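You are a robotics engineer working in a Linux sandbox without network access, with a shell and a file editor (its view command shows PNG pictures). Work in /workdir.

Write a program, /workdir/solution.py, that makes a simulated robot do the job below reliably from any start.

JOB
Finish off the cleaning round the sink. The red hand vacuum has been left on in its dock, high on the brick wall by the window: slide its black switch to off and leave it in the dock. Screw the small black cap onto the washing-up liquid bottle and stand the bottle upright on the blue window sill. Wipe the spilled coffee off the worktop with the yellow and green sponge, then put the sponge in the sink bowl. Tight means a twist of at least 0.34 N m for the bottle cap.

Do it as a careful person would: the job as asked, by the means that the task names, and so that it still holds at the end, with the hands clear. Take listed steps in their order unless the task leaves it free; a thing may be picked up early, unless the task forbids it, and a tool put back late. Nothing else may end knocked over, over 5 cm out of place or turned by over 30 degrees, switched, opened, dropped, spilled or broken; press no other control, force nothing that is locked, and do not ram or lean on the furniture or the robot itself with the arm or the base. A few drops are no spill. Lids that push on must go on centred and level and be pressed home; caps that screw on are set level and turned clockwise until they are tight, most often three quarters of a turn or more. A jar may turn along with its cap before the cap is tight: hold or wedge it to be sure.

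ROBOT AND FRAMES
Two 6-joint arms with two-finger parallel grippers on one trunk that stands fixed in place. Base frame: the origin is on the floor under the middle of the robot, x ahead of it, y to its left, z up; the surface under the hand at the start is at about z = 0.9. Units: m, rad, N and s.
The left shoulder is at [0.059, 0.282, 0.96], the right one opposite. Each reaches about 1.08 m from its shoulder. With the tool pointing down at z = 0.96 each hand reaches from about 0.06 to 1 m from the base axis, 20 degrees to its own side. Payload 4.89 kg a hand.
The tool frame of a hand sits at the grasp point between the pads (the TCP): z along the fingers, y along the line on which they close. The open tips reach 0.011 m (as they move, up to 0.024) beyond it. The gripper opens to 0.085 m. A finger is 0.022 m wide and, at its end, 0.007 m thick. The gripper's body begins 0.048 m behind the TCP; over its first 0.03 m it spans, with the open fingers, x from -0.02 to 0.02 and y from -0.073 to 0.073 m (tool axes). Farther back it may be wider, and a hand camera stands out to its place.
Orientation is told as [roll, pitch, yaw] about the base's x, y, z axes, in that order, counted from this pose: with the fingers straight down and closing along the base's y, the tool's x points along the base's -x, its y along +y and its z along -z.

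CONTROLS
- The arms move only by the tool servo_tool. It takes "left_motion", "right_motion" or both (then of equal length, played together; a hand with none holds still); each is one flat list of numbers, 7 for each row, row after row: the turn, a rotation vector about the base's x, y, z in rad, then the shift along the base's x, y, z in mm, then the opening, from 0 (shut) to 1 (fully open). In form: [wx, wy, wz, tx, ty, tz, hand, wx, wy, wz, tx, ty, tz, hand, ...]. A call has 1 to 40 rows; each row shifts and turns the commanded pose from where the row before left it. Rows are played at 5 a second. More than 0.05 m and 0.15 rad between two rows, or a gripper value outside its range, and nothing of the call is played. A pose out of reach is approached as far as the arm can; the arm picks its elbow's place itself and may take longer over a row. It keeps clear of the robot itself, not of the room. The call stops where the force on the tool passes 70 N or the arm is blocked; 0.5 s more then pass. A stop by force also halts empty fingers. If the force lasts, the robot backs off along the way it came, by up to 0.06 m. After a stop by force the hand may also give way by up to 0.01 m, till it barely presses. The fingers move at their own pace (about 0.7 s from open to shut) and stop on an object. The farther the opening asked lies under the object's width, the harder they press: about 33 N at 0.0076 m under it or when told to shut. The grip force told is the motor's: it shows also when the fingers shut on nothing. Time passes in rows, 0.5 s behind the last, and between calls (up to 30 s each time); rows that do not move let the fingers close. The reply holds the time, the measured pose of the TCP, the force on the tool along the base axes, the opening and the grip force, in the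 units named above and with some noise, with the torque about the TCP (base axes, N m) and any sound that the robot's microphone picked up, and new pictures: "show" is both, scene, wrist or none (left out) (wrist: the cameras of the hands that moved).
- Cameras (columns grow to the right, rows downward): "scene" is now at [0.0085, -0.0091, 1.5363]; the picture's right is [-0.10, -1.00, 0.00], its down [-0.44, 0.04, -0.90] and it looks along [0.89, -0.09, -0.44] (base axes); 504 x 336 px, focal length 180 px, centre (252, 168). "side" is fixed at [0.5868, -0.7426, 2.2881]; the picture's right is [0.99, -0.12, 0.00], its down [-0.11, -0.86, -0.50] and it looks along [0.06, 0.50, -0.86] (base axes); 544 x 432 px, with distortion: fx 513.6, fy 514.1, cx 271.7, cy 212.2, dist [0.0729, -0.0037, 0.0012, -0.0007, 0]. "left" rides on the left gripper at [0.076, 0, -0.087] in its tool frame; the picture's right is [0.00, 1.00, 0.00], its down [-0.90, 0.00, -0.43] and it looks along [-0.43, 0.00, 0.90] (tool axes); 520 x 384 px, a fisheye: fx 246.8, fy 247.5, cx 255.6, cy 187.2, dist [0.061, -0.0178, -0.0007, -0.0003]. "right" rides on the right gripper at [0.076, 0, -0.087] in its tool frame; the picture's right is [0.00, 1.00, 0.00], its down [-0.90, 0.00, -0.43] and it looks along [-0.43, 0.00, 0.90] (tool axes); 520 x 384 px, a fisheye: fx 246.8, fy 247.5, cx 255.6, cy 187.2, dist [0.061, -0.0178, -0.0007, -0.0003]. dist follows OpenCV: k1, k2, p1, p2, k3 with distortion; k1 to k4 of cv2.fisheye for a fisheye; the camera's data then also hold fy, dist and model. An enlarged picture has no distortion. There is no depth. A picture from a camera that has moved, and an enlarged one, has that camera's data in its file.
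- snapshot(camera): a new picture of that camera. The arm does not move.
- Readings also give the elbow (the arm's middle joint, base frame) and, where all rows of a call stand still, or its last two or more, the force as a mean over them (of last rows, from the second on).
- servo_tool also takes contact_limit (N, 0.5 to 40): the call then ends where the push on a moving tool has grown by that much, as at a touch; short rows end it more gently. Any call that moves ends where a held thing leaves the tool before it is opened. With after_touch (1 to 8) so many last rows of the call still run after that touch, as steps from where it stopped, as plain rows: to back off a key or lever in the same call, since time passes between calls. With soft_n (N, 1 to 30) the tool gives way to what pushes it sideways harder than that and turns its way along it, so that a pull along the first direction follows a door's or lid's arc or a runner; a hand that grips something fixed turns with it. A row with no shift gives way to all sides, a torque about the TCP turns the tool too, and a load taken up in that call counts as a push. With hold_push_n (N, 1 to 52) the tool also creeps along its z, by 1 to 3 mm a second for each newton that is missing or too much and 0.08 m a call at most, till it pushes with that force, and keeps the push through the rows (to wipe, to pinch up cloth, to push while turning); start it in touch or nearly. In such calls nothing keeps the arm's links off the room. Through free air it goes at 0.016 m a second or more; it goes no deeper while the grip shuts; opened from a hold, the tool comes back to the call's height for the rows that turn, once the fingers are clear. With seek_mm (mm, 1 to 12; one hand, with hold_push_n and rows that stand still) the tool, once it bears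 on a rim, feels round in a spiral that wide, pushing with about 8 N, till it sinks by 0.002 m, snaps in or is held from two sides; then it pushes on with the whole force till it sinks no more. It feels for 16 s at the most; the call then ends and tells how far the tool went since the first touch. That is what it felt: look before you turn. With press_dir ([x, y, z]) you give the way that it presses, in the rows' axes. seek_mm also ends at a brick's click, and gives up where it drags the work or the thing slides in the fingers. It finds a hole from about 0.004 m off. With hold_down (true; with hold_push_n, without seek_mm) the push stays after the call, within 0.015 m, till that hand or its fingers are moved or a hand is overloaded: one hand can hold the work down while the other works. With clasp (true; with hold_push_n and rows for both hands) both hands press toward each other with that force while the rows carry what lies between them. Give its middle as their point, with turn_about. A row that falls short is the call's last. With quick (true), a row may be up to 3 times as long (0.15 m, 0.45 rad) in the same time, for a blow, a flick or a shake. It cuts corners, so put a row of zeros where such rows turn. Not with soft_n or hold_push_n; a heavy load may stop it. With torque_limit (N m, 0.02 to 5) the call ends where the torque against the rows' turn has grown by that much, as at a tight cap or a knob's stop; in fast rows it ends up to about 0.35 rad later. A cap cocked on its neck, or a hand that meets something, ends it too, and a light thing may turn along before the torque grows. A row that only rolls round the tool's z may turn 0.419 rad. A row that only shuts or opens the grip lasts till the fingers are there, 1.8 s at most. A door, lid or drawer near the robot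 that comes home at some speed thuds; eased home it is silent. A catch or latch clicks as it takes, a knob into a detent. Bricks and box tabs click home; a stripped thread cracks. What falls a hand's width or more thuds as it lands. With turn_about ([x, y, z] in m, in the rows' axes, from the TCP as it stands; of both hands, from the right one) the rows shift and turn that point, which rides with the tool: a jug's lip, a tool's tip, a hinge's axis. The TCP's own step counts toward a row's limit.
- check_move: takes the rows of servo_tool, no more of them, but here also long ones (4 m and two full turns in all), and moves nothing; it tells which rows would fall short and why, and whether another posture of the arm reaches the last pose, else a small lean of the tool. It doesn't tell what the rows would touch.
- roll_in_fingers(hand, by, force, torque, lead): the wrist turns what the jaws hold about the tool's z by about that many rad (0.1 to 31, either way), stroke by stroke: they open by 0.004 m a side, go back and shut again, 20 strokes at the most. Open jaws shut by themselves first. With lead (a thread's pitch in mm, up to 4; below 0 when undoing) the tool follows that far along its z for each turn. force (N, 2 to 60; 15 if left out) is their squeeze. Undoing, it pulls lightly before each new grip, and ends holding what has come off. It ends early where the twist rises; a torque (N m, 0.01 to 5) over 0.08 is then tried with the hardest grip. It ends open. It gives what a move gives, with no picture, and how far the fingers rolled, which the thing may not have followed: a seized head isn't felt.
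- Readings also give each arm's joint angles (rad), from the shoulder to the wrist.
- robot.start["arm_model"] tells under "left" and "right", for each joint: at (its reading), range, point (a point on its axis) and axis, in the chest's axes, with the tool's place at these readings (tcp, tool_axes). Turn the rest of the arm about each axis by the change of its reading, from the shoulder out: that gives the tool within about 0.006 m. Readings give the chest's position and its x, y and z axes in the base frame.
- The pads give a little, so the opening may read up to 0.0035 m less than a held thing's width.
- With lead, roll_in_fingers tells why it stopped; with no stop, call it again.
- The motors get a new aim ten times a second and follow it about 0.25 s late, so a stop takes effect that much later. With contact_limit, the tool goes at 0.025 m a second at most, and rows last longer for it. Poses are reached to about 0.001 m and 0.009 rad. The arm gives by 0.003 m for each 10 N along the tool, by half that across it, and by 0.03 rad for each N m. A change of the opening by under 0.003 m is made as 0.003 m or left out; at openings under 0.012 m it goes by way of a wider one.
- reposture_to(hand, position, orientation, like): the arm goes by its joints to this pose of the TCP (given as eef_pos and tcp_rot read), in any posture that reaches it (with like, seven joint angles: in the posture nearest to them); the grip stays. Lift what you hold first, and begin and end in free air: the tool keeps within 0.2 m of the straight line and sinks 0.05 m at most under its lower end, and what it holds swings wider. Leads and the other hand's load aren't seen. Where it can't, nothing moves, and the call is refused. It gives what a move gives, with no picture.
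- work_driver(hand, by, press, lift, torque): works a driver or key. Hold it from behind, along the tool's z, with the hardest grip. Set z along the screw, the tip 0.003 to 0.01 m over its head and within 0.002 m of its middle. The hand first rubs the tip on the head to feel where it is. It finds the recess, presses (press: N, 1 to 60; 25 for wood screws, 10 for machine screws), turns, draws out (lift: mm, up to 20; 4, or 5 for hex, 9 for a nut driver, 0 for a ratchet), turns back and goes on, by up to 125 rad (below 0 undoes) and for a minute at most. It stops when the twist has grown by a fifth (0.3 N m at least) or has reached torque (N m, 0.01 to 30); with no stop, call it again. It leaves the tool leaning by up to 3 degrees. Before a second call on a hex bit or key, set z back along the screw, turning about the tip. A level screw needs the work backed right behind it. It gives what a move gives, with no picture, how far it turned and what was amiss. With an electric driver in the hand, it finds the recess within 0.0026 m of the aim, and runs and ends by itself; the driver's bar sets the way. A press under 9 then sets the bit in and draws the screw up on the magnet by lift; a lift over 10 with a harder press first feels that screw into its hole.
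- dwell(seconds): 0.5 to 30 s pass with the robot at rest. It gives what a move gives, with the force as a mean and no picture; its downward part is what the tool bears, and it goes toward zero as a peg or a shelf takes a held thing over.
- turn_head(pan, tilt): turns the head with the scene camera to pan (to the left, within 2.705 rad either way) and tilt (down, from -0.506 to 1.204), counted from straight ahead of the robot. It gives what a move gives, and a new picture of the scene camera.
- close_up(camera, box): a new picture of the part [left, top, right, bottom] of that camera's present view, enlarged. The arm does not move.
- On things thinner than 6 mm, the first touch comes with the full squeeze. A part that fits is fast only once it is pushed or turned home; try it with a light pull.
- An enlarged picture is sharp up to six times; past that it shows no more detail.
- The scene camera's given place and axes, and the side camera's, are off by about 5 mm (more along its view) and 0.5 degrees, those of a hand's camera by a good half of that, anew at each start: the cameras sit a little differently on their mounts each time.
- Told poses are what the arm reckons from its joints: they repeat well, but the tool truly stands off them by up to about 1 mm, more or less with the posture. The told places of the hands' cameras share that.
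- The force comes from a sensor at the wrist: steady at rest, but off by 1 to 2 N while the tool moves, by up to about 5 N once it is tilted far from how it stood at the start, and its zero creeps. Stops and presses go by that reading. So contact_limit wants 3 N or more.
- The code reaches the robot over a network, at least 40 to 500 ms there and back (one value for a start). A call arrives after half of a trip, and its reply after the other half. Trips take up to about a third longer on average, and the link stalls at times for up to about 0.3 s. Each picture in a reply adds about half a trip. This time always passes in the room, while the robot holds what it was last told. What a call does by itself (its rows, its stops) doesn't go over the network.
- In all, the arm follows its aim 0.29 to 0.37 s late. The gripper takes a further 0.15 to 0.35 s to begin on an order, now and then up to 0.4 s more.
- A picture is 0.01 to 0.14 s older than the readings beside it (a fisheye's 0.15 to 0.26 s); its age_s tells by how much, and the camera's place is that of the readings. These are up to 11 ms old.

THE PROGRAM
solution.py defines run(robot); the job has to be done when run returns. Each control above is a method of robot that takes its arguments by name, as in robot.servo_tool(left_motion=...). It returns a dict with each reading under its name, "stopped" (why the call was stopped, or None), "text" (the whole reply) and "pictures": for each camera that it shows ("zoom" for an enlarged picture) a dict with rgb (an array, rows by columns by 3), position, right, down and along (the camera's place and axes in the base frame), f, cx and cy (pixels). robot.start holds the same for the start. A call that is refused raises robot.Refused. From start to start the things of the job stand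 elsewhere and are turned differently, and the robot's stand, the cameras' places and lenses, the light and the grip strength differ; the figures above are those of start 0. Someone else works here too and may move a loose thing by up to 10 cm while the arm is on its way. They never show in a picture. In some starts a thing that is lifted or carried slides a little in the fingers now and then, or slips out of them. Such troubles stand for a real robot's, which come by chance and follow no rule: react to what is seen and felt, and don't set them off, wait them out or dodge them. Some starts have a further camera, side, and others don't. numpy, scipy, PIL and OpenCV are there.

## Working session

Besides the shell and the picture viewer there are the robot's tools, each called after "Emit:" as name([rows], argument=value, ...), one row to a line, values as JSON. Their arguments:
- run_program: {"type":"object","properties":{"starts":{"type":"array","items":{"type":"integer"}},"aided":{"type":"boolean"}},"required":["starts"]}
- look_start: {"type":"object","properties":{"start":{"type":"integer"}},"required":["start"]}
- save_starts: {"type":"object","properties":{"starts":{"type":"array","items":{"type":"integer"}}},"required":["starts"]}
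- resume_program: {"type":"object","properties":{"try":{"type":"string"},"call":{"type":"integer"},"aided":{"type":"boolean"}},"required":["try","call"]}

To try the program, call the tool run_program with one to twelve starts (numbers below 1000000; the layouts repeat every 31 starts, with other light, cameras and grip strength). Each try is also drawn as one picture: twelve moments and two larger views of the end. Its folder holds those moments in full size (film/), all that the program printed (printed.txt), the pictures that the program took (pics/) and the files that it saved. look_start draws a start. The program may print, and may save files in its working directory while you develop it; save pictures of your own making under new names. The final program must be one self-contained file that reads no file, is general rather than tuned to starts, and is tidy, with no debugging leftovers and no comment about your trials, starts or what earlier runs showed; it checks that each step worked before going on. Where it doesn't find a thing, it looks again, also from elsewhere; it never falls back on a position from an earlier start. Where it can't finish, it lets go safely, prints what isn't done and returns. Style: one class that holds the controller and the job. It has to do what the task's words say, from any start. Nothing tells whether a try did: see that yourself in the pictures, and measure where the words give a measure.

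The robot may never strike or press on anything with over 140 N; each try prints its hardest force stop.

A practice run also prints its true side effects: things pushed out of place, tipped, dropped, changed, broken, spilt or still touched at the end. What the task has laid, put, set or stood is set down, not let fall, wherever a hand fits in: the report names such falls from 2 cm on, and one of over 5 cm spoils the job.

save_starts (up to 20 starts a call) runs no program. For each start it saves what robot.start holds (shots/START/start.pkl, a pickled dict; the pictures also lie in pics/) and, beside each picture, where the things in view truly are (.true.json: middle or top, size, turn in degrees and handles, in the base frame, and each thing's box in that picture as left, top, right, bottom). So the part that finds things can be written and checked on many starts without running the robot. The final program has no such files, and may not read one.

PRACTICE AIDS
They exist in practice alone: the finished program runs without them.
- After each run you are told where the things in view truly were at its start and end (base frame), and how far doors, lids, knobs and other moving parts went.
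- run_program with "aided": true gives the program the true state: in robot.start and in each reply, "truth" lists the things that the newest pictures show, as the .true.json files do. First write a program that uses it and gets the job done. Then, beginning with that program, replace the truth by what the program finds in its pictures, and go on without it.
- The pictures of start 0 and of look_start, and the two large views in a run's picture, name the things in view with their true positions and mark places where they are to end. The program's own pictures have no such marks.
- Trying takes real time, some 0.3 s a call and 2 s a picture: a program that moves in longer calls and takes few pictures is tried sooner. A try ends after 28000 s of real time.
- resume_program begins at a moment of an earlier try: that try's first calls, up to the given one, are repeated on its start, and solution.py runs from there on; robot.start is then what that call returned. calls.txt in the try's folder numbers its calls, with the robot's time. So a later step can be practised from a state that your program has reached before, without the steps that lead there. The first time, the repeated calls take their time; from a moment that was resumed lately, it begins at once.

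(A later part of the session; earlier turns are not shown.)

```bash
cd /workdir && ls && wc -l src/* && cat src/a_geo.py
```

```text
aided.py
base.py
dev.py
exp.py
lg.py
mont.py
pics
runs
shots
show.py
solution.py
src
start0
t1.py
t2.py
t3.py
t4.py
t5.py
t6.py
t7.py
t8.py
t9.py
tab.py
tv.py
v
  195 src/a_geo.py
   33 src/b_sink.py
  110 src/c_bottle.py
   55 src/e_rest.py
  393 total
"""Finishes the cleaning round the sink: vacuum off, bottle capped and on the sill, coffee wiped up, sponge in the bowl."""
import cv2
import numpy as np
from scipy.spatial.transform import Rotation

LEFT, RIGHT = 'left', 'right'
DOWN = np.diag([-1.0, 1.0, -1.0])
UP = np.array([0.0, 0.0, 1.0])
GREEN = np.float32([-0.6, 1.0, -0.4])

# The fitted kitchen, in the room frame: its origin is on the floor under the middle of the steel sink, x points to the
# window and y to the left. The robot finds this frame in its pictures before it moves.
WORKTOP, DRAINBOARD, SILL, BOWL_FLOOR = 0.900, 0.897, 0.930, 0.740
SINK_HALF = (0.219, 0.388)
DRAINBOARD_MIDDLE = np.array([0.0, 0.215, DRAINBOARD])
RIGHT_WORKTOP, RIGHT_WORKTOP_HALF = np.array([-0.045, -0.53, WORKTOP]), (0.22, 0.14)
BOWL_MIDDLE = np.array([-0.01, -0.17, BOWL_FLOOR])
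SILL_MIDDLE_X = 0.343
DOCK = np.array([0.176, -0.49, 1.70])
WASTE_KNOB, TAP_FOOT = np.array([-0.163, 0.027, WORKTOP]), np.array([0.153, 0.035, WORKTOP])

# What the arms keep off, as boxes: middle (x, y), half sizes (x, y), heading, bottom, top.
FURNITURE = (
    ((0.220, 0.850), (0.200, 0.397), 0, 1.215, 2.00),    # wall cabinet
    ((0.270, 0.650), (0.045, 0.250), 0, 0.900, 1.22),    # hand soap and pipes
    ((0.480, 0.000), (0.100, 1.200), 0, 0.900, 2.00),    # window and wall
    ((0.153, 0.035), (0.020, 0.020), 0, 0.900, 1.20),    # tap
    ((0.153, -0.020), (0.022, 0.052), 0, 0.940, 1.05),   # tap lever
    ((0.116, -0.058), (0.110, 0.015), 69, 1.130, 1.20),  # tap spout
    ((-0.163, 0.027), (0.018, 0.018), 0, 0.900, 0.92),   # waste knob
    ((0.280, -0.488), (0.048, 0.062), 0, 0.900, 1.17),   # wooden block
    ((0.236, -0.639), (0.065, 0.065), 0, 0.900, 1.24),   # kitchen roll
    ((0.057, -0.688), (0.043, 0.043), -47, 0.900, 0.95),  # cup stand
    ((0.173, -0.812), (0.135, 0.050), -47, 0.900, 1.14),  # coffee machine
    ((0.065, -0.700), (0.050, 0.035), -47, 1.020, 1.14),  # its head
    ((-0.118, -0.958), (0.500, 0.150), 17, 1.410, 2.00),  # shelf
)

# The things of the job. Heights are counted from a thing's foot.
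BOTTLE_PROFILE = ((0.003, 0.034), (0.120, 0.034), (0.140, 0.025), (0.153, 0.013))
BOTTLE_FLATNESS, BOTTLE_HEIGHT, CAPPED_HEIGHT = 0.62, 0.176, 0.180
COLLAR_HEIGHT, COLLAR_RADIUS = 0.155, 0.0130
CAP_RADIUS, CAP_HEIGHT = 0.0145, 0.020
SPONGE_HALF, SPONGE_HEIGHT = (0.045, 0.030), 0.032


# Geometry

def heading(angle):
    """The level unit vector at this angle (degrees) from x."""
    return np.array([np.cos(np.radians(angle)), np.sin(np.radians(angle)), 0.0])


def about_z(angle):
    return Rotation.from_euler('z', angle, degrees=True).as_matrix()


def fold(angle, middle=0.0):
    """The same undirected axis, as an angle within 90 degrees of middle."""
    return (angle - middle + 90) % 180 - 90 + middle


def at_height(point, z):
    return np.array([point[0], point[1], z])


def gap(a, b):
    """The level distance between two points."""
    return float(np.hypot(a[0] - b[0], a[1] - b[1]))


def tool(yaw=0.0, tilt=0.0):
    """Tool axes with the fingers tilted from straight down toward the heading yaw."""
    return Rotation.from_euler('ZY', [yaw, -tilt], degrees=True).as_matrix() @ DOWN


def to_swing_twist(axes):
    """Tool axes as a lean from straight down (x, y of its rotation vector) and a twist about the vertical."""
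    normal = np.cross(-UP, axes[:, 2])
    size = np.linalg.norm(normal)
    lean = normal / max(size, 1e-9) * np.arctan2(size, -axes[2, 2])
    upright = Rotation.from_rotvec(-lean).as_matrix() @ axes @ DOWN
    return np.array([lean[0], lean[1], np.arctan2(upright[1, 0], upright[0, 0])])


def from_swing_twist(angles):
    lean, twist = Rotation.from_rotvec([angles[0], angles[1], 0]), Rotation.from_rotvec([0, 0, angles[2]])
    return (lean * twist).as_matrix() @ DOWN


def circle(count):
    angles = np.linspace(0, 2 * np.pi, count, endpoint=False)
    return np.stack([np.cos(angles), np.sin(angles), np.zeros(count)], -1)


def level_grid(middle, half, pitch):
    """Points on the level plane through middle: rows run along x, columns along y."""
    counts = np.rint(np.broadcast_to(half, 2) / pitch).astype(int)
    x, y = np.meshgrid(*(np.arange(-n, n + 1) * pitch for n in counts), indexing='ij')
    return np.stack([x, y, np.zeros_like(x)], -1) + middle


def gap_to_line(point, start, end):
    """The level distance from a point to the straight way between start and end."""
    way = (end - start)[:2]
    share = np.clip((point - start)[:2] @ way / max(way @ way, 1e-9), 0, 1)
    return gap(point, start + share * (end - start))


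def crossing(lines):
    """The point nearest to lines given by two points each, and how far it lies from the worst of them."""
    across = [np.eye(3) - np.outer(b - a, b - a) / np.sum((b - a) ** 2) for a, b in lines]
    point = np.linalg.solve(sum(across), sum(m @ a for m, (a, _) in zip(across, lines)))
    return point, max(np.linalg.norm(m @ (point - a)) for m, (a, _) in zip(across, lines))


def on_counter(point):
    """The point of the sink's top or of the worktop that lies straight under this one."""
    return at_height(point, DRAINBOARD if (np.abs(point[:2]) < SINK_HALF).all() else WORKTOP)


def hand_balls(position, axes, opening):
    """Balls (x, y, z, radius) that enclose a hand with its camera."""
    side = 0.0425 * opening
    balls = np.array([[0, side + 0.004, 0.002, 0.013], [0, -side - 0.004, 0.002, 0.013],
                      [0, side + 0.010, -0.030, 0.016], [0, -side - 0.010, -0.030, 0.016],
                      [0, 0.7 * side + 0.025, -0.060, 0.021], [0, -0.7 * side - 0.025, -0.060, 0.021],
                      [0, 0, -0.090, 0.042], [0, 0, -0.135, 0.043], [0, 0, -0.185, 0.048], [0, 0, -0.242, 0.060],
                      [0.080, 0, -0.100, 0.025], [-0.050, 0, -0.110, 0.025]])
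    return np.c_[balls[:, :3] @ axes.T + position, balls[:, 3]]


def bottle_balls(foot):
    return np.array([[*(foot + height * UP), radius] for height, radius in
                     ((0.03, 0.036), (0.065, 0.036), (0.10, 0.036), (0.135, 0.027), (0.165, 0.016))])


def clearance(balls, others):
    """The least distance from these balls to the furniture and to the other balls."""
    apart = np.linalg.norm(balls[:, None, :3] - others[:, :3], axis=-1) - balls[:, None, 3] - others[:, 3]
    least = apart.min(initial=1.0)
    for middle, half, yaw, bottom, top in FURNITURE:
        beyond = np.abs((balls[:, :3] - [*middle, (bottom + top) / 2]) @ about_z(yaw)) - [*half, (top - bottom) / 2]
        least = min(least, (np.linalg.norm(np.maximum(beyond, 0), axis=1) - balls[:, 3]).min())
    return least


# Cameras

def in_camera(view, points):
    return (np.asarray(points, float) - view['position']) @ np.array([view['right'], view['down'], view['along']]).T


def project(view, points):
    """The pixels (column, row) at which a view shows these points."""
    local = in_camera(view, points)
    if view.get('model') == 'fisheye':
        radius = np.hypot(local[..., 0], local[..., 1]) + 1e-12
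        angle = np.arctan2(radius, local[..., 2])
        scale = angle * np.polyval([*view['dist'][::-1], 1.0], angle ** 2) / radius
    else:
        scale = 1 / np.maximum(local[..., 2], 1e-6)
    return local[..., :2] * scale[..., None] * [view['f'], view.get('fy', view['f'])] + [view['cx'], view['cy']]


def clear_pixels(view, balls, finger_line):
    """A mask of the pixels that show the room: not these balls, nor the camera's own fingers or its lens's rim."""
    rows, columns = np.indices(view['rgb'].shape[:2])
    clear = rows - view['cy'] < finger_line * view['f']
    if view.get('model') == 'fisheye':
        clear &= np.hypot(columns - view['cx'], rows - view['cy']) < 1.05 * view['f']
    clear = clear.astype(np.uint8)
    shell = np.vstack([np.roll(circle(12) @ about_z(15), k, 1) for k in range(3)])
    for ball in balls:
        points = ball[:3] + 1.1 * ball[3] * shell
        if in_camera(view, points)[:, 2].min() > 0.01:
            cv2.fillConvexPoly(clear, cv2.convexHull(np.rint(project(view, points)).astype(np.int32)), 0)
    return clear


def read(view, image, pixels):
    """What an image made from a view holds at these pixels; NaN outside it and where the robot is in the way."""
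    flat = pixels.reshape(-1, pixels.shape[-2], 2).astype(np.float32)
    values = cv2.remap(image, flat, None, cv2.INTER_LINEAR, borderMode=cv2.BORDER_REPLICATE)
    values[cv2.remap(view['clear'], flat, None, cv2.INTER_NEAREST) == 0] = np.nan
    return values.reshape(pixels.shape[:-1] + image.shape[2:])


def sample(view, image, points):
    return read(view, image, project(view, points))


def log_colour(view, blur=0.8):
    """The logarithms of red, green and blue, whose differences hardly depend on the light."""
    return np.log(cv2.GaussianBlur(view['rgb'].astype(np.float32), (0, 0), blur) + 12)
```

```bash
cd /workdir && cat src/b_sink.py src/c_bottle.py src/e_rest.py
```

```text
# Finding things in pictures

def find_sink(views):
    """The steel sink's middle and heading, from its edge against the wood; None if it isn't seen."""
    pitch = 0.004
    grid = level_grid([0.65, 0.0, WORKTOP], (0.48, 0.76), pitch)
    warmth = [np.clip(sample(view, colour[..., 1] - colour[..., 2], grid), -0.02, 0.3)
              for view in views for colour in [log_colour(view)]]
    slopes = []
    for axis in (0, 1):
        slope = np.array([np.roll(w, -2, axis) - np.roll(w, 2, axis) for w in warmth])
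        slopes.append(np.nansum(slope, 0) / np.maximum(np.isfinite(slope).sum(0), 1))
    along = np.linspace(-0.95, 0.95, 120)
    sides = [(np.outer(along, np.eye(2)[1 - axis]) + sign * np.eye(2)[axis]) * SINK_HALF
             for axis in (0, 1) for sign in (-1, 1)]
    normals = np.repeat([[-1, 0], [1, 0], [0, -1], [0, 1]], len(along), 0)
    reach = np.array([80, 110])
    best, found = 0.055, None
    for yaw in np.arange(-15, 15.1, 0.5):
        turn = about_z(yaw)[:2, :2]
        cells = tuple((np.rint(np.vstack(sides) @ turn.T / pitch).astype(int) + reach).T)
        score = 0
        for slope, weights in zip(slopes, (normals @ turn.T).T):
            pattern = np.zeros(2 * reach + 1, np.float32)
            np.add.at(pattern, cells, weights / len(weights))
            score = score + cv2.matchTemplate(slope.astype(np.float32), pattern, cv2.TM_CCORR)
        score = cv2.GaussianBlur(score, (0, 0), 1.0)
        cell = np.unravel_index(np.argmax(score), score.shape)
        if score[cell] > best:
            best, found = score[cell], (at_height(grid[tuple(cell + reach)], 0.0), yaw)
    return found


def shifted(image, offset):
    """The image as read from this many cells further on."""
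    return cv2.warpAffine(image, np.float32([[1, 0, offset[1]], [0, 1, offset[0]]]), image.shape[::-1],
                          flags=cv2.INTER_LINEAR | cv2.WARP_INVERSE_MAP, borderMode=cv2.BORDER_REPLICATE)


def peaks(score, count, spacing):
    """The cells of the highest local maxima."""
    score = score.astype(np.float32)
    tops = np.argwhere(score >= cv2.dilate(score, np.ones((spacing, spacing), np.uint8)))
    return [tuple(cell) for cell in tops[np.argsort(-score[tuple(tops.T)])[:count]]]


def collar_likeness(view, feet):
    """For each point of a level grid, how well the dark collar of a bottle standing there shows."""
    pitch = feet[1, 0, 0] - feet[0, 0, 0]
    grid = feet + COLLAR_HEIGHT * UP
    light = sample(view, log_colour(view, 0.5).mean(-1), grid)
    toward = view['position'] - grid.mean((0, 1))
    width = 0.0028 + 0.6 * np.linalg.norm(toward) / view['f']
    total, weights = 0, 0
    for way in circle(36):
        inner, ring, outer = (shifted(light, way * (COLLAR_RADIUS + step) / pitch) for step in (-width, 0, width))
        weight = 1.0 if way @ toward > -0.3 * np.hypot(*toward[:2]) else 0.3
        total = total + weight * np.nan_to_num(np.tanh((np.minimum(inner, outer) - ring) / 0.4))
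        weights += weight
    return cv2.GaussianBlur(total / weights, (0, 0), 0.0005 / pitch)


def cap_likeness(view, feet):
    """For each point of a level grid, how well a cap standing there shows: round all round, dark and even."""
    pitch = feet[1, 0, 0] - feet[0, 0, 0]
    toward = view['position'] - feet
    per_pixel = np.linalg.norm(toward.mean((0, 1))) / view['f']
    light = log_colour(view, max(0.6, 0.0006 / per_pixel)).mean(-1)
    low, top = sample(view, light, feet), sample(view, light, feet + CAP_HEIGHT * UP)
    slopes = [np.gradient(plane, axis=(0, 1)) for plane in (low, top)]
    slopes = [[np.nan_to_num(part / (np.hypot(*slope) + 8 * pitch)) for part in slope] for slope in slopes]
    outward = []
    for way in circle(32):
        skirt, rim = (shifted(np.float32(way[0] * x + way[1] * y), way * CAP_RADIUS / pitch) for x, y in slopes)
        outward.append(np.where(toward @ way > 0, np.maximum(skirt, rim), rim) ** 3)
    sectors = np.reshape(outward, (8, 4) + top.shape).mean(1)
    edge = np.sort([cv2.GaussianBlur(sector, (0, 0), 0.0008 / pitch) for sector in sectors], 0)[1:6].mean(0)
    size = 2 * int((0.85 * CAP_RADIUS - per_pixel) / pitch) + 1
    disc = cv2.getStructuringElement(cv2.MORPH_ELLIPSE, (size, size)).astype(np.float32)
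    face = np.nan_to_num(top - np.percentile(light, 70), nan=1.0)
    mean, square = (cv2.filter2D(image, -1, disc / disc.sum()) for image in (face, face ** 2))
    return edge - np.sqrt(np.maximum(square - mean ** 2, 0)) - 0.5 * np.maximum(mean + 0.4, 0)


def best_place(likeness, view, foot, half, pitch):
    """The place within half of foot at which a likeness is highest, and its value there."""
    feet = level_grid(foot, half + 0.02, pitch)
    score = np.where(np.abs(feet - foot).max(-1) <= half, likeness(view, feet), -1)
    cell = np.unravel_index(np.argmax(score), score.shape)
    return feet[cell], float(score[cell])


def outline_contrast(view, image, points, band):
    """Along the convex outline of the points, how much higher the image is just inside than just outside."""
    hull = cv2.convexHull(project(view, points).astype(np.float32))[:, 0]
    hull = np.vstack([hull, hull[:1]])
    run = np.r_[0, np.cumsum(np.linalg.norm(np.diff(hull, axis=0), axis=1))]
    edge = np.stack([np.interp(np.linspace(0, run[-1], 100, endpoint=False), run, hull[:, k]) for k in (0, 1)], -1)
    normal = (np.roll(edge, -1, 0) - np.roll(edge, 1, 0))[:, ::-1] * [1, -1]
    normal /= np.linalg.norm(normal, axis=1, keepdims=True) + 1e-9
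    inside, outside = read(view, image, np.array([edge - band * normal, edge + band * normal]))
    return np.nan_to_num(inside - outside)


def fit_bottle(view, foot):
    """The heading of the long side of a bottle standing at foot, and how well its pale green outline fits there."""
    colour = log_colour(view)
    green, light = colour @ GREEN, colour.mean(-1)
    per_mm = view['f'] / np.linalg.norm(view['position'] - foot - 0.1 * UP) / 1000
    fits = []
    for yaw in range(0, 180, 5):
        oval = circle(24) * [1, BOTTLE_FLATNESS, 0] @ about_z(yaw).T
        points = np.vstack([foot + oval * half + height * UP for height, half in BOTTLE_PROFILE])
        tint = np.tanh(outline_contrast(view, green, points, 1.5 + 3 * per_mm) / 0.05).mean()
        edge = np.tanh(np.abs(outline_contrast(view, light, points, 1 + per_mm)) / 0.2).mean()
        fits.append((tint + 0.5 * edge, float(yaw), float(tint)))
    return max(fits)[1:]


def find_bottle(view, foot, half, capped):
    """The bottle standing upright within half of foot, as its foot and heading; None if it isn't seen."""
    feet = level_grid(foot, half + 0.02, 0.001)
    top = cap_likeness(view, feet + (CAPPED_HEIGHT - CAP_HEIGHT) * UP) if capped else collar_likeness(view, feet)
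    green = log_colour(view) @ GREEN
    size = 0.02 * view['f'] / np.linalg.norm(view['position'] - foot - 0.1 * UP)
    green = np.tanh((green - cv2.GaussianBlur(green, (0, 0), 2.5 * size)) / 0.04)
    green = cv2.GaussianBlur(green, (0, 0), 0.5 * size)
    body = np.mean([np.nan_to_num(sample(view, green, feet + height * UP)) for height in (0.045, 0.085, 0.125)], 0)
    best, found = 0.65, None
    for cell in peaks(top + body, 5, 15):
        yaw, fit = fit_bottle(view, feet[cell])
        if top[cell] > 0.18 and fit > 0.28 and min(top[cell], 0.5) + fit > best:
            best, found = min(top[cell], 0.5) + fit, (feet[cell], yaw)
    return found


def find_caps(view, foot, half):
    """The places within half of foot where the cap may stand, the likeliest first."""
    feet = level_grid(foot, half + 0.02, 0.001)
    score = cap_likeness(view, feet)
    return [feet[cell] for cell in peaks(score, 3, 41) if score[cell] > 0.33 and gap(feet[cell], WASTE_KNOB) > 0.03]


def find_sponge(view, foot, half):
    """The sponge lying green side up within half of foot, as its foot and heading; None if it isn't seen."""
    pitch = 0.002
    grid = level_grid(foot + SPONGE_HEIGHT * UP, half + 0.07, pitch)
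    colour = log_colour(view)
    green = np.nan_to_num(np.clip((sample(view, colour[..., 1] - colour[..., 0], grid) + 0.05) / 0.4, 0, 1), nan=0.3)
    cells = level_grid(np.zeros(3), 0.07, pitch)
    best, found = 0.5, None
    for yaw in range(0, 180, 4):
        beyond = (np.abs(cells @ about_z(yaw))[..., :2] - SPONGE_HALF).max(-1)
        inside, around = (beyond < -0.001) & (beyond > -0.015), (beyond > 0.001) & (beyond < 0.012)
        score = cv2.filter2D(green, -1, inside / inside.sum() - around / around.sum())
        cell = np.unravel_index(np.argmax(score), score.shape)
        if score[cell] > best:
            best, found = score[cell], (at_height(grid[cell], foot[2]), float(yaw))
    return found


def find_coffee(view, middle, half, least):
    """The points within half of middle that lie in brown patches of at least this area, and the share that is seen."""
    grid = level_grid(middle, half, 0.002)
    colour = sample(view, log_colour(view, 1.2), grid)
    seen = np.isfinite(colour[..., 0])
    if not seen.any():
        return np.zeros((0, 3)), 0.0
    red, green, blue = np.moveaxis(np.nan_to_num(colour - np.median(colour[seen], 0)), -1, 0)
    brown = ((red - blue > 0.25) & (red - green > 0.08) & (green - blue > 0.08)).astype(np.uint8)
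    _, labels, patches, _ = cv2.connectedComponentsWithStats(brown)
    return grid[(labels > 0) & (patches[labels, cv2.CC_STAT_AREA] >= least / 0.002 ** 2)], float(seen.mean())


def find_switch(view, near, half):
    """Where the black switch on the red handle appears on the upright plane through near; None if it isn't seen."""
    pitch = 0.0005
    grid = near + level_grid(np.zeros(3), half + 0.03, pitch)[..., [2, 1, 0]]
    colour = log_colour(view, 0.6)
    red = np.nan_to_num(np.clip((sample(view, colour[..., 0] - colour[..., 1], grid) - 0.2) / 0.5, 0, 1), nan=0.4)

    def box(height, width, up=0.0, left=0.0):
        size = (2 * int(width / pitch / 2) + 1, 2 * int(height / pitch / 2) + 1)
        return shifted(cv2.blur(red, size), (up / pitch, left / pitch))

    ends = np.minimum(box(0.012, 0.012, up=0.022), box(0.012, 0.012, up=-0.022))
    sides = (box(0.024, 0.004, left=0.0125) + box(0.024, 0.004, left=-0.0125)) / 2
    score = 0.7 * ends + 0.3 * sides - box(0.030, 0.019)
    cell = np.unravel_index(np.argmax(score), score.shape)
    return grid[cell] if score[cell] > 0.45 else None


def blue_share(view, spot):
    """How much of the sill round a spot shows its bare blue paint."""
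    colour = log_colour(view)
    return float(np.mean(sample(view, colour[..., 2] - colour[..., 0], level_grid(spot, (0.02, 0.05), 0.002)) > 0.15))
```

```bash
cd /workdir && cat base.py aided.py
```

```text
import numpy as np, cv2
from scipy.spatial.transform import Rotation as Rot
DOWN=np.diag([-1.,1,-1])
def tool(yaw=0,tilt=0,roll=0):
    return Rot.from_euler('ZYZ',[yaw,-tilt,roll],degrees=True).as_matrix()@DOWN
def project(p,P):
    c=(np.asarray(P,float)-p['position'])@np.array([p['right'],p['down'],p['along']]).T
    x,y,z=c[...,0],c[...,1],c[...,2]
    if p.get('model')=='fisheye':
        r=np.hypot(x,y)+1e-12; t=np.arctan2(r,z); k=p['dist']
        s=t*(1+k[0]*t**2+k[1]*t**4+k[2]*t**6+k[3]*t**8)/r
        a,b=x*s,y*s
    else: a,b=x/z,y/z
    return np.stack([p['cx']+p['f']*a,p['cy']+p.get('fy',p['f'])*b],-1)
def split(R):
    z=R[:,2]; ax=np.cross([0,0,-1],z); n=np.linalg.norm(ax); w=ax/n*np.arctan2(n,-z[2]) if n>1e-9 else np.zeros(3)
    T=Rot.from_rotvec(-w).as_matrix()@R@DOWN
    return np.array([w[0],w[1],np.arctan2(T[1,0],T[0,0])])
def join(a): return (Rot.from_rotvec([a[0],a[1],0])*Rot.from_rotvec([0,0,a[2]])).as_matrix()@DOWN
class B:
    def __init__(s,robot):
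        s.r=robot; s.now=dict(robot.start); s.grip={h:(1.0 if s.now[h+'_grasp_force']<3 and s.now[h+'_width']>0.08 else 0.0 if s.now[h+'_grasp_force']>3 else s.now[h+'_width']/0.085) for h in ('left','right')}; s.n=0; s.T={}; s.pics={}
        s.upd(robot.start)
    def upd(s,r):
        s.now.update(r); s.pics.update(r.get('pictures') or {})
        for t in r.get('truth') or []: s.T[t['name']]=t
        return r
    def call(s,name,**k):
        s.n+=1
        return s.upd(getattr(s.r,name)(**k))
    def pose(s,h):
        return np.array(s.now[h+'_eef_pos']),Rot.from_euler('xyz',s.now[h+'_tcp_rot']).as_matrix()@DOWN
    def rep(s,h,tag=''):
        n=s.now; print(f"#{s.n} t={n['t']} {tag} {h} p",n[h+'_eef_pos'],'F',n[h+'_contact_force'],'T',n[h+'_wrist_torque'],'w',n[h+'_width'],'g',n[h+'_grasp_force'],'q6',n[h+'_joint angles'][6],'STOP' if n['stopped'] else '')
        ex=[l for l in n['text'].split('\n') if not l.startswith(('left_','right_','chest','head pan','t:','right joints allow','left joints allow'))]
        if ex: print('     ',[e[:230] for e in ex])
    def move(s,h,p=None,R=None,step=0.035,turn=0.12,grip=None,quiet=False,**k):
        p0,R0=s.pose(h); p=p0 if p is None else np.array(p,float); R=R0 if R is None else R
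        if grip is not None: s.grip[h]=grip
        a0,a1=split(R0),split(R); d=p-p0
        n=max(1,int(np.ceil(max(np.linalg.norm(d)/step,(np.linalg.norm((a1-a0)[:2])+abs(a1-a0)[2])/turn))))
        Rs=[join(a0+(a1-a0)*i/n) for i in range(n+1)]
        rows=[[*map(float,Rot.from_matrix(Rs[i+1]@Rs[i].T).as_rotvec()),*map(float,d/n*1000),float(s.grip[h])] for i in range(n)]
        for i in range(0,n,40):
            r=s.call('servo_tool',**{h+'_motion':sum(rows[i:i+40],[])},**k)
            if r['stopped']: break
        if not quiet: s.rep(h,'move')
        return r
    def rel(s,h,d,**k): return s.move(h,s.pose(h)[0]+d,**k)
    def jaw(s,h,g):
        s.grip[h]=g; r=s.call('servo_tool',**{h+'_motion':[0,0,0,0,0,0,float(g)]}); s.rep(h,'jaw'); return r
    def snap(s,c): return s.call('snapshot',camera=c)['pictures'][c]
    def zoom(s,c,P,size):
        p=s.pics[c]; uv=project(p,P); r=size/2*p['f']/np.linalg.norm(np.array(P)-p['position']); a=1.5 if c=='scene' else 1
        H,W=p['rgb'].shape[:2]
        return s.call('close_up',camera=c,box=[float(max(0,uv[0]-r*a)),float(max(0,uv[1]-r)),float(min(W,uv[0]+r*a)),float(min(H,uv[1]+r))])['pictures']['zoom']
    def head(s,P):
        d=np.array(P)-[0,0,1.56]; return s.call('turn_head',pan=float(np.arctan2(d[1],d[0])),tilt=float(np.clip(np.arctan2(-d[2],np.hypot(d[0],d[1])),-.5,1.2)))['pictures']['scene']
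    def tr(s,*names):
        for n in names:
            t=s.T.get(n,{}); print('      truth',n,t.get('centre'),t.get('yaw'),t.get('tilt'),t.get('foot_top_z'))
BOT='washing-up liquid bottle'; CAP='bottle cap'
def unit(a): return np.array([np.cos(np.radians(a)),np.sin(np.radians(a)),0])
import json
def run(robot):
    b=B(robot); L='left'; Rr='right'; log=[]
    def pic(c,tag,P=None,size=None):
        p=b.snap(c) if P is None else b.zoom(c,P,size)
        log.append(dict(tag=tag,cam=c,pos=[float(v) for v in p['position']],f=float(p['f']),truth={k:b.T[k] for k in (BOT,CAP,'sponge','vacuum switch','sink bowl') if k in b.T},L=[b.now['left_eef_pos'],b.now['left_tcp_rot']],R=[b.now['right_eef_pos'],b.now['right_tcp_rot']]))
    def mv(h,*a,**k):
        r=b.move(h,*a,quiet=True,**k)
        ex=[l for l in r['text'].split('\n') if not l.startswith(('left_','right_','chest','head pan','t:','right joints allow','left joints allow')) and 'as much as was asked' not in l]
        if ex: b.rep(h)
        return r
    def rel(h,d,**k): return mv(h,b.pose(h)[0]+d,**k)
    def inhand(h,n,tag):
        pic(h,tag); p,R=b.pose(h); t=b.T[n]; print(f"#{b.n} t={b.now['t']}",tag,'in hand mm',(R.T@(np.array(t['centre'])-p)*1000).round(0),'c',t['centre'],'yaw',t.get('yaw'),'tilt',t.get('tilt'),'w',b.now[h+'_width'],'g',b.now[h+'_grasp_force'])
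    def where(n,tag):
        print(f"#{b.n} t={b.now['t']}",tag,n,b.T[n]['centre'],b.T[n].get('yaw'),b.T[n].get('tilt')); return np.array(b.T[n]['centre'])
    try:
        dy=b.T['window sill']['top'][1]-0.05
        for n in (BOT,CAP,'sponge'): where(n,'start')
        sw=np.array([0.804,-0.442+dy,1.684]); ax=np.array([0.2,0,0.98])
        pic('scene','drain_head',(0.6,0.24+dy,0.96),0.42); pic('scene','right_head',(0.62,-0.47+dy,0.9),0.36)
        b.head(sw); pic('scene','sw_head',sw,0.25)
        RS=tool(-5,102)
        mv(Rr,(0.5,-0.3,1.45),tool(0,60),grip=0.0)
        mv(Rr,sw+[-0.11,0.03,0.0],RS); pic(Rr,'sw1'); 
        mv(Rr,sw+[-0.07,-0.03,0.02],RS); pic(Rr,'sw2')
        tip=lambda R:R@[0.011,0,0.024]
        mv(Rr,sw+[-0.01,0,0.024]-tip(RS),RS); pic(Rr,'sw3')
        rel(Rr,[0.05,0,0],step=0.002,contact_limit=3); b.rep(Rr,'touch')
        rel(Rr,[-0.008,0,0]); b.call('dwell',seconds=0.6); f0=np.array(b.now['right_mean force'])
        for i in range(20):
            r=b.call('servo_tool',right_motion=[0,0,0,-0.15,0,-1.5,0]); f=np.array(b.now['right_contact_force'])-f0
            print('   sw',b.now['right_eef_pos'],f.round(1),'CLICK' if 'click' in r['text'] else '') if np.abs(f).max()>1 or 'click' in r['text'] else 0
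            if 'click' in r['text'] or f[2]>8: break
        rel(Rr,[-0.01,0,0.004]); mv(Rr,sw+[-0.07,-0.03,0.02],RS); pic(Rr,'sw4'); print(b.T['vacuum switch']['centre'],b.T['vacuum switch']['now'])
        mv(Rr,(0.5,-0.3,1.45),tool(0,60),grip=1.0); mv(Rr,(0.45,-0.15,1.2),tool(40,40)); pic(Rr,'wait')
        W=np.array([0.62,0.19+dy,0]); psi=25
        R0=tool(10,30)
        for k in range(3):
            bot=where(BOT,'hover'); tcp=np.array([bot[0],bot[1],1.058])-R0[:,2]*0.023
            mv(L,tcp+[0,0,0.08],R0,grip=0.7); pic(L,'bot_hover')
            if np.linalg.norm(np.array(b.T[BOT]['centre'])-bot)>0.004: continue
            mv(L,tcp,R0,step=0.015); pic(L,'bot_pre')
            if np.linalg.norm(np.array(b.T[BOT]['centre'])-bot)<0.004: break
            rel(L,[0,0,0.08])
        b.jaw(L,0.0); rel(L,[0,0,0.012],step=0.006); inhand(L,BOT,'bot_lift')
        turn=(psi-b.T[BOT]['yaw']+90)%180-90
        R1=tool(10,30) if False else Rot.from_euler('z',turn,degrees=True).as_matrix()@R0
        mv(L,np.array([W[0],W[1],1.070])-R0[:,2]*0.023,R0,step=0.015); inhand(L,BOT,'bot_moved')
        mv(L,np.array([W[0],W[1],1.070])-R1[:,2]*0.023,R1,step=0.015,turn=0.08); inhand(L,BOT,'bot_turned')
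        rel(L,[0,0,-0.02],step=0.002,contact_limit=3); b.jaw(L,0.7); rel(L,[0,0,0.06]); mv(L,(W[0],W[1],1.15),tool()); pic(L,'bot_set')
        bot=where(BOT,'set'); RH=tool(psi,65); g=np.array([bot[0],bot[1],0.985])-unit(psi)*0.005
        mv(Rr,g-unit(psi)*0.12+[0,0,0.1],RH); mv(Rr,g-unit(psi)*0.08,RH); pic(Rr,'hold_pre')
        mv(Rr,g,RH,step=0.012); b.jaw(Rr,0.0)
        for a in (90,-90):
            mv(L,(bot[0],bot[1],1.13),tool(a)); pic(L,'ring'); pic(L,'ring_zoom',(bot[0],bot[1],1.055),0.06)
        where(BOT,'held')
        for k in range(3):
            cap=where(CAP,'hover'); mv(L,(cap[0],cap[1],1.13),tool(-60)); pic(L,'cap_high')
            cap=where(CAP,'hover'); mv(L,(cap[0],cap[1],0.99),tool(-60)); pic(L,'cap_low'); pic(L,'cap_low_zoom',cap,0.08)
            if np.linalg.norm(np.array(b.T[CAP]['centre'])-cap)<0.004: break
        mv(L,(cap[0],cap[1],0.925),tool(-60),step=0.012); b.jaw(L,0.0)
        rel(L,[0,0,0.02],step=0.01); inhand(L,CAP,'cap_lift')
        mv(L,(cap[0],cap[1],1.12),tool(-60)); inhand(L,CAP,'cap_up')
        bot=np.array(b.T[BOT]['centre'])
        mv(L,(bot[0],bot[1],1.115),tool(130))
        inhand(L,CAP,'cap_over'); pic(L,'cap_over_zoom',(bot[0],bot[1],1.085),0.08)
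        d=np.array(b.T[BOT]['centre'])-b.T[CAP]['centre']; d[2]=0
        if b.now['left_width']>0.02:
            rel(L,d); rel(L,[0,0,-0.04],step=0.001,contact_limit=4); b.rep(L,'cap on')
            t0=b.now['left_wrist_torque'][2]; a=0
            while b.now['left_joint angles'][6]>-2.8 and a<5.2:
                r=b.call('servo_tool',left_motion=[0,0,-0.1,0,0,0,0]*(5 if a<3 else 2),hold_push_n=5); a+=0.5 if a<3 else 0.2
                tq=b.now['left_wrist_torque'][2]-t0; print(f'   {a:.1f} {tq:.2f} {b.now["left_eef_pos"][2]}',end='')
                if tq>0.5: break
            print(); inhand(L,CAP,'tight')
            b.jaw(L,0.7); rel(L,[0,0,0.07])
        mv(L,None,tool(0)); b.jaw(Rr,1.0); rel(Rr,-unit(psi)*0.09,step=0.015); mv(Rr,(0.45,-0.25,1.2),tool(20,30))
        pic(L,'capped'); bot=where(BOT,'capped'); yaw=(b.T[BOT]['yaw']+90)%180-90
        RL=tool(yaw,60); g=np.array([bot[0],bot[1],0.98])-unit(yaw)*0.007
        mv(L,g-unit(yaw)*0.12+[0,0,0.17],RL,grip=1.0); mv(L,g-unit(yaw)*0.08,RL); pic(L,'carry_pre'); where(BOT,'carry_pre')
        mv(L,g,RL,step=0.012); b.jaw(L,0.0); rel(L,[0,0,0.015],step=0.008); inhand(L,BOT,'carry_lift')
        mv(L,(0.72,0.26+dy,0.997),tool(0,60),step=0.02); inhand(L,BOT,'carry_1')
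        mv(L,(0.86,0.26+dy,1.0),tool(0,60),step=0.02); rel(L,[0,0,0.03]); inhand(L,BOT,'carry_2')
        mv(L,(0.966,0.26+dy,1.03),tool(0,60),step=0.02); inhand(L,BOT,'carry_3')
        rel(L,[0,0,-0.03],step=0.002,contact_limit=4); b.jaw(L,1.0); rel(L,[-0.1,0,0.02],step=0.02); pic(L,'sill_done'); where(BOT,'sill')
        mv(L,(0.5,0.28,1.2),tool(0,20)); b.head((0.9,0.1+dy,1.0)); pic('scene','sill_head',(0.97,0.26+dy,1.0),0.35)
        for k in range(3):
            c=where('sponge','hover'); cs=np.array(b.T['sponge']['corners']); e=max((cs[0]-cs[3],cs[0]-cs[1]),key=lambda v:np.hypot(v[0],v[1])); a=(np.degrees(np.arctan2(e[1],e[0]))+90)%180-90
            mv(Rr,(c[0]-0.03,c[1],1.15),tool(0)); pic(Rr,'sp_high')
            mv(Rr,(c[0],c[1],1.0),tool(a)); pic(Rr,'sp_low')
            if np.linalg.norm(np.array(b.T['sponge']['centre'])-c)<0.004: break
        mv(Rr,(c[0],c[1],0.929),tool(a),step=0.015); b.jaw(Rr,0.3); rel(Rr,[0,0,0.03],step=0.01); inhand(Rr,'sponge','sp_lift')
        S=np.array([0.517,-0.452+dy,0.9])
        mv(Rr,S+[0.08,0.035,0.05],tool(0)); inhand(Rr,'sponge','sp_moved')
        rel(Rr,[0,0,-0.03],step=0.002,contact_limit=4)
        for d in ([-0.15,0,0],[0,-0.035,0],[0.15,0,0],[0,-0.035,0],[-0.15,0,0]): rel(Rr,np.array(d),step=0.01,hold_push_n=6)
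        inhand(Rr,'sponge','sp_wiped'); rel(Rr,[0,0,0.03]); mv(Rr,S+[0.07,0,0.15]); inhand(Rr,'sponge','sp_check')
        mv(Rr,(0.60,-0.17+dy,0.97),tool(0)); mv(Rr,(0.60,-0.17+dy,0.79),tool(0),step=0.02); inhand(Rr,'sponge','sp_sink')
        rel(Rr,[0,0,-0.05],step=0.003,contact_limit=4); b.jaw(Rr,0.9); rel(Rr,[0,0,0.25]); pic(Rr,'sp_done'); where('sponge','end')
    finally:
        json.dump(log,open('log.json','w'))
```

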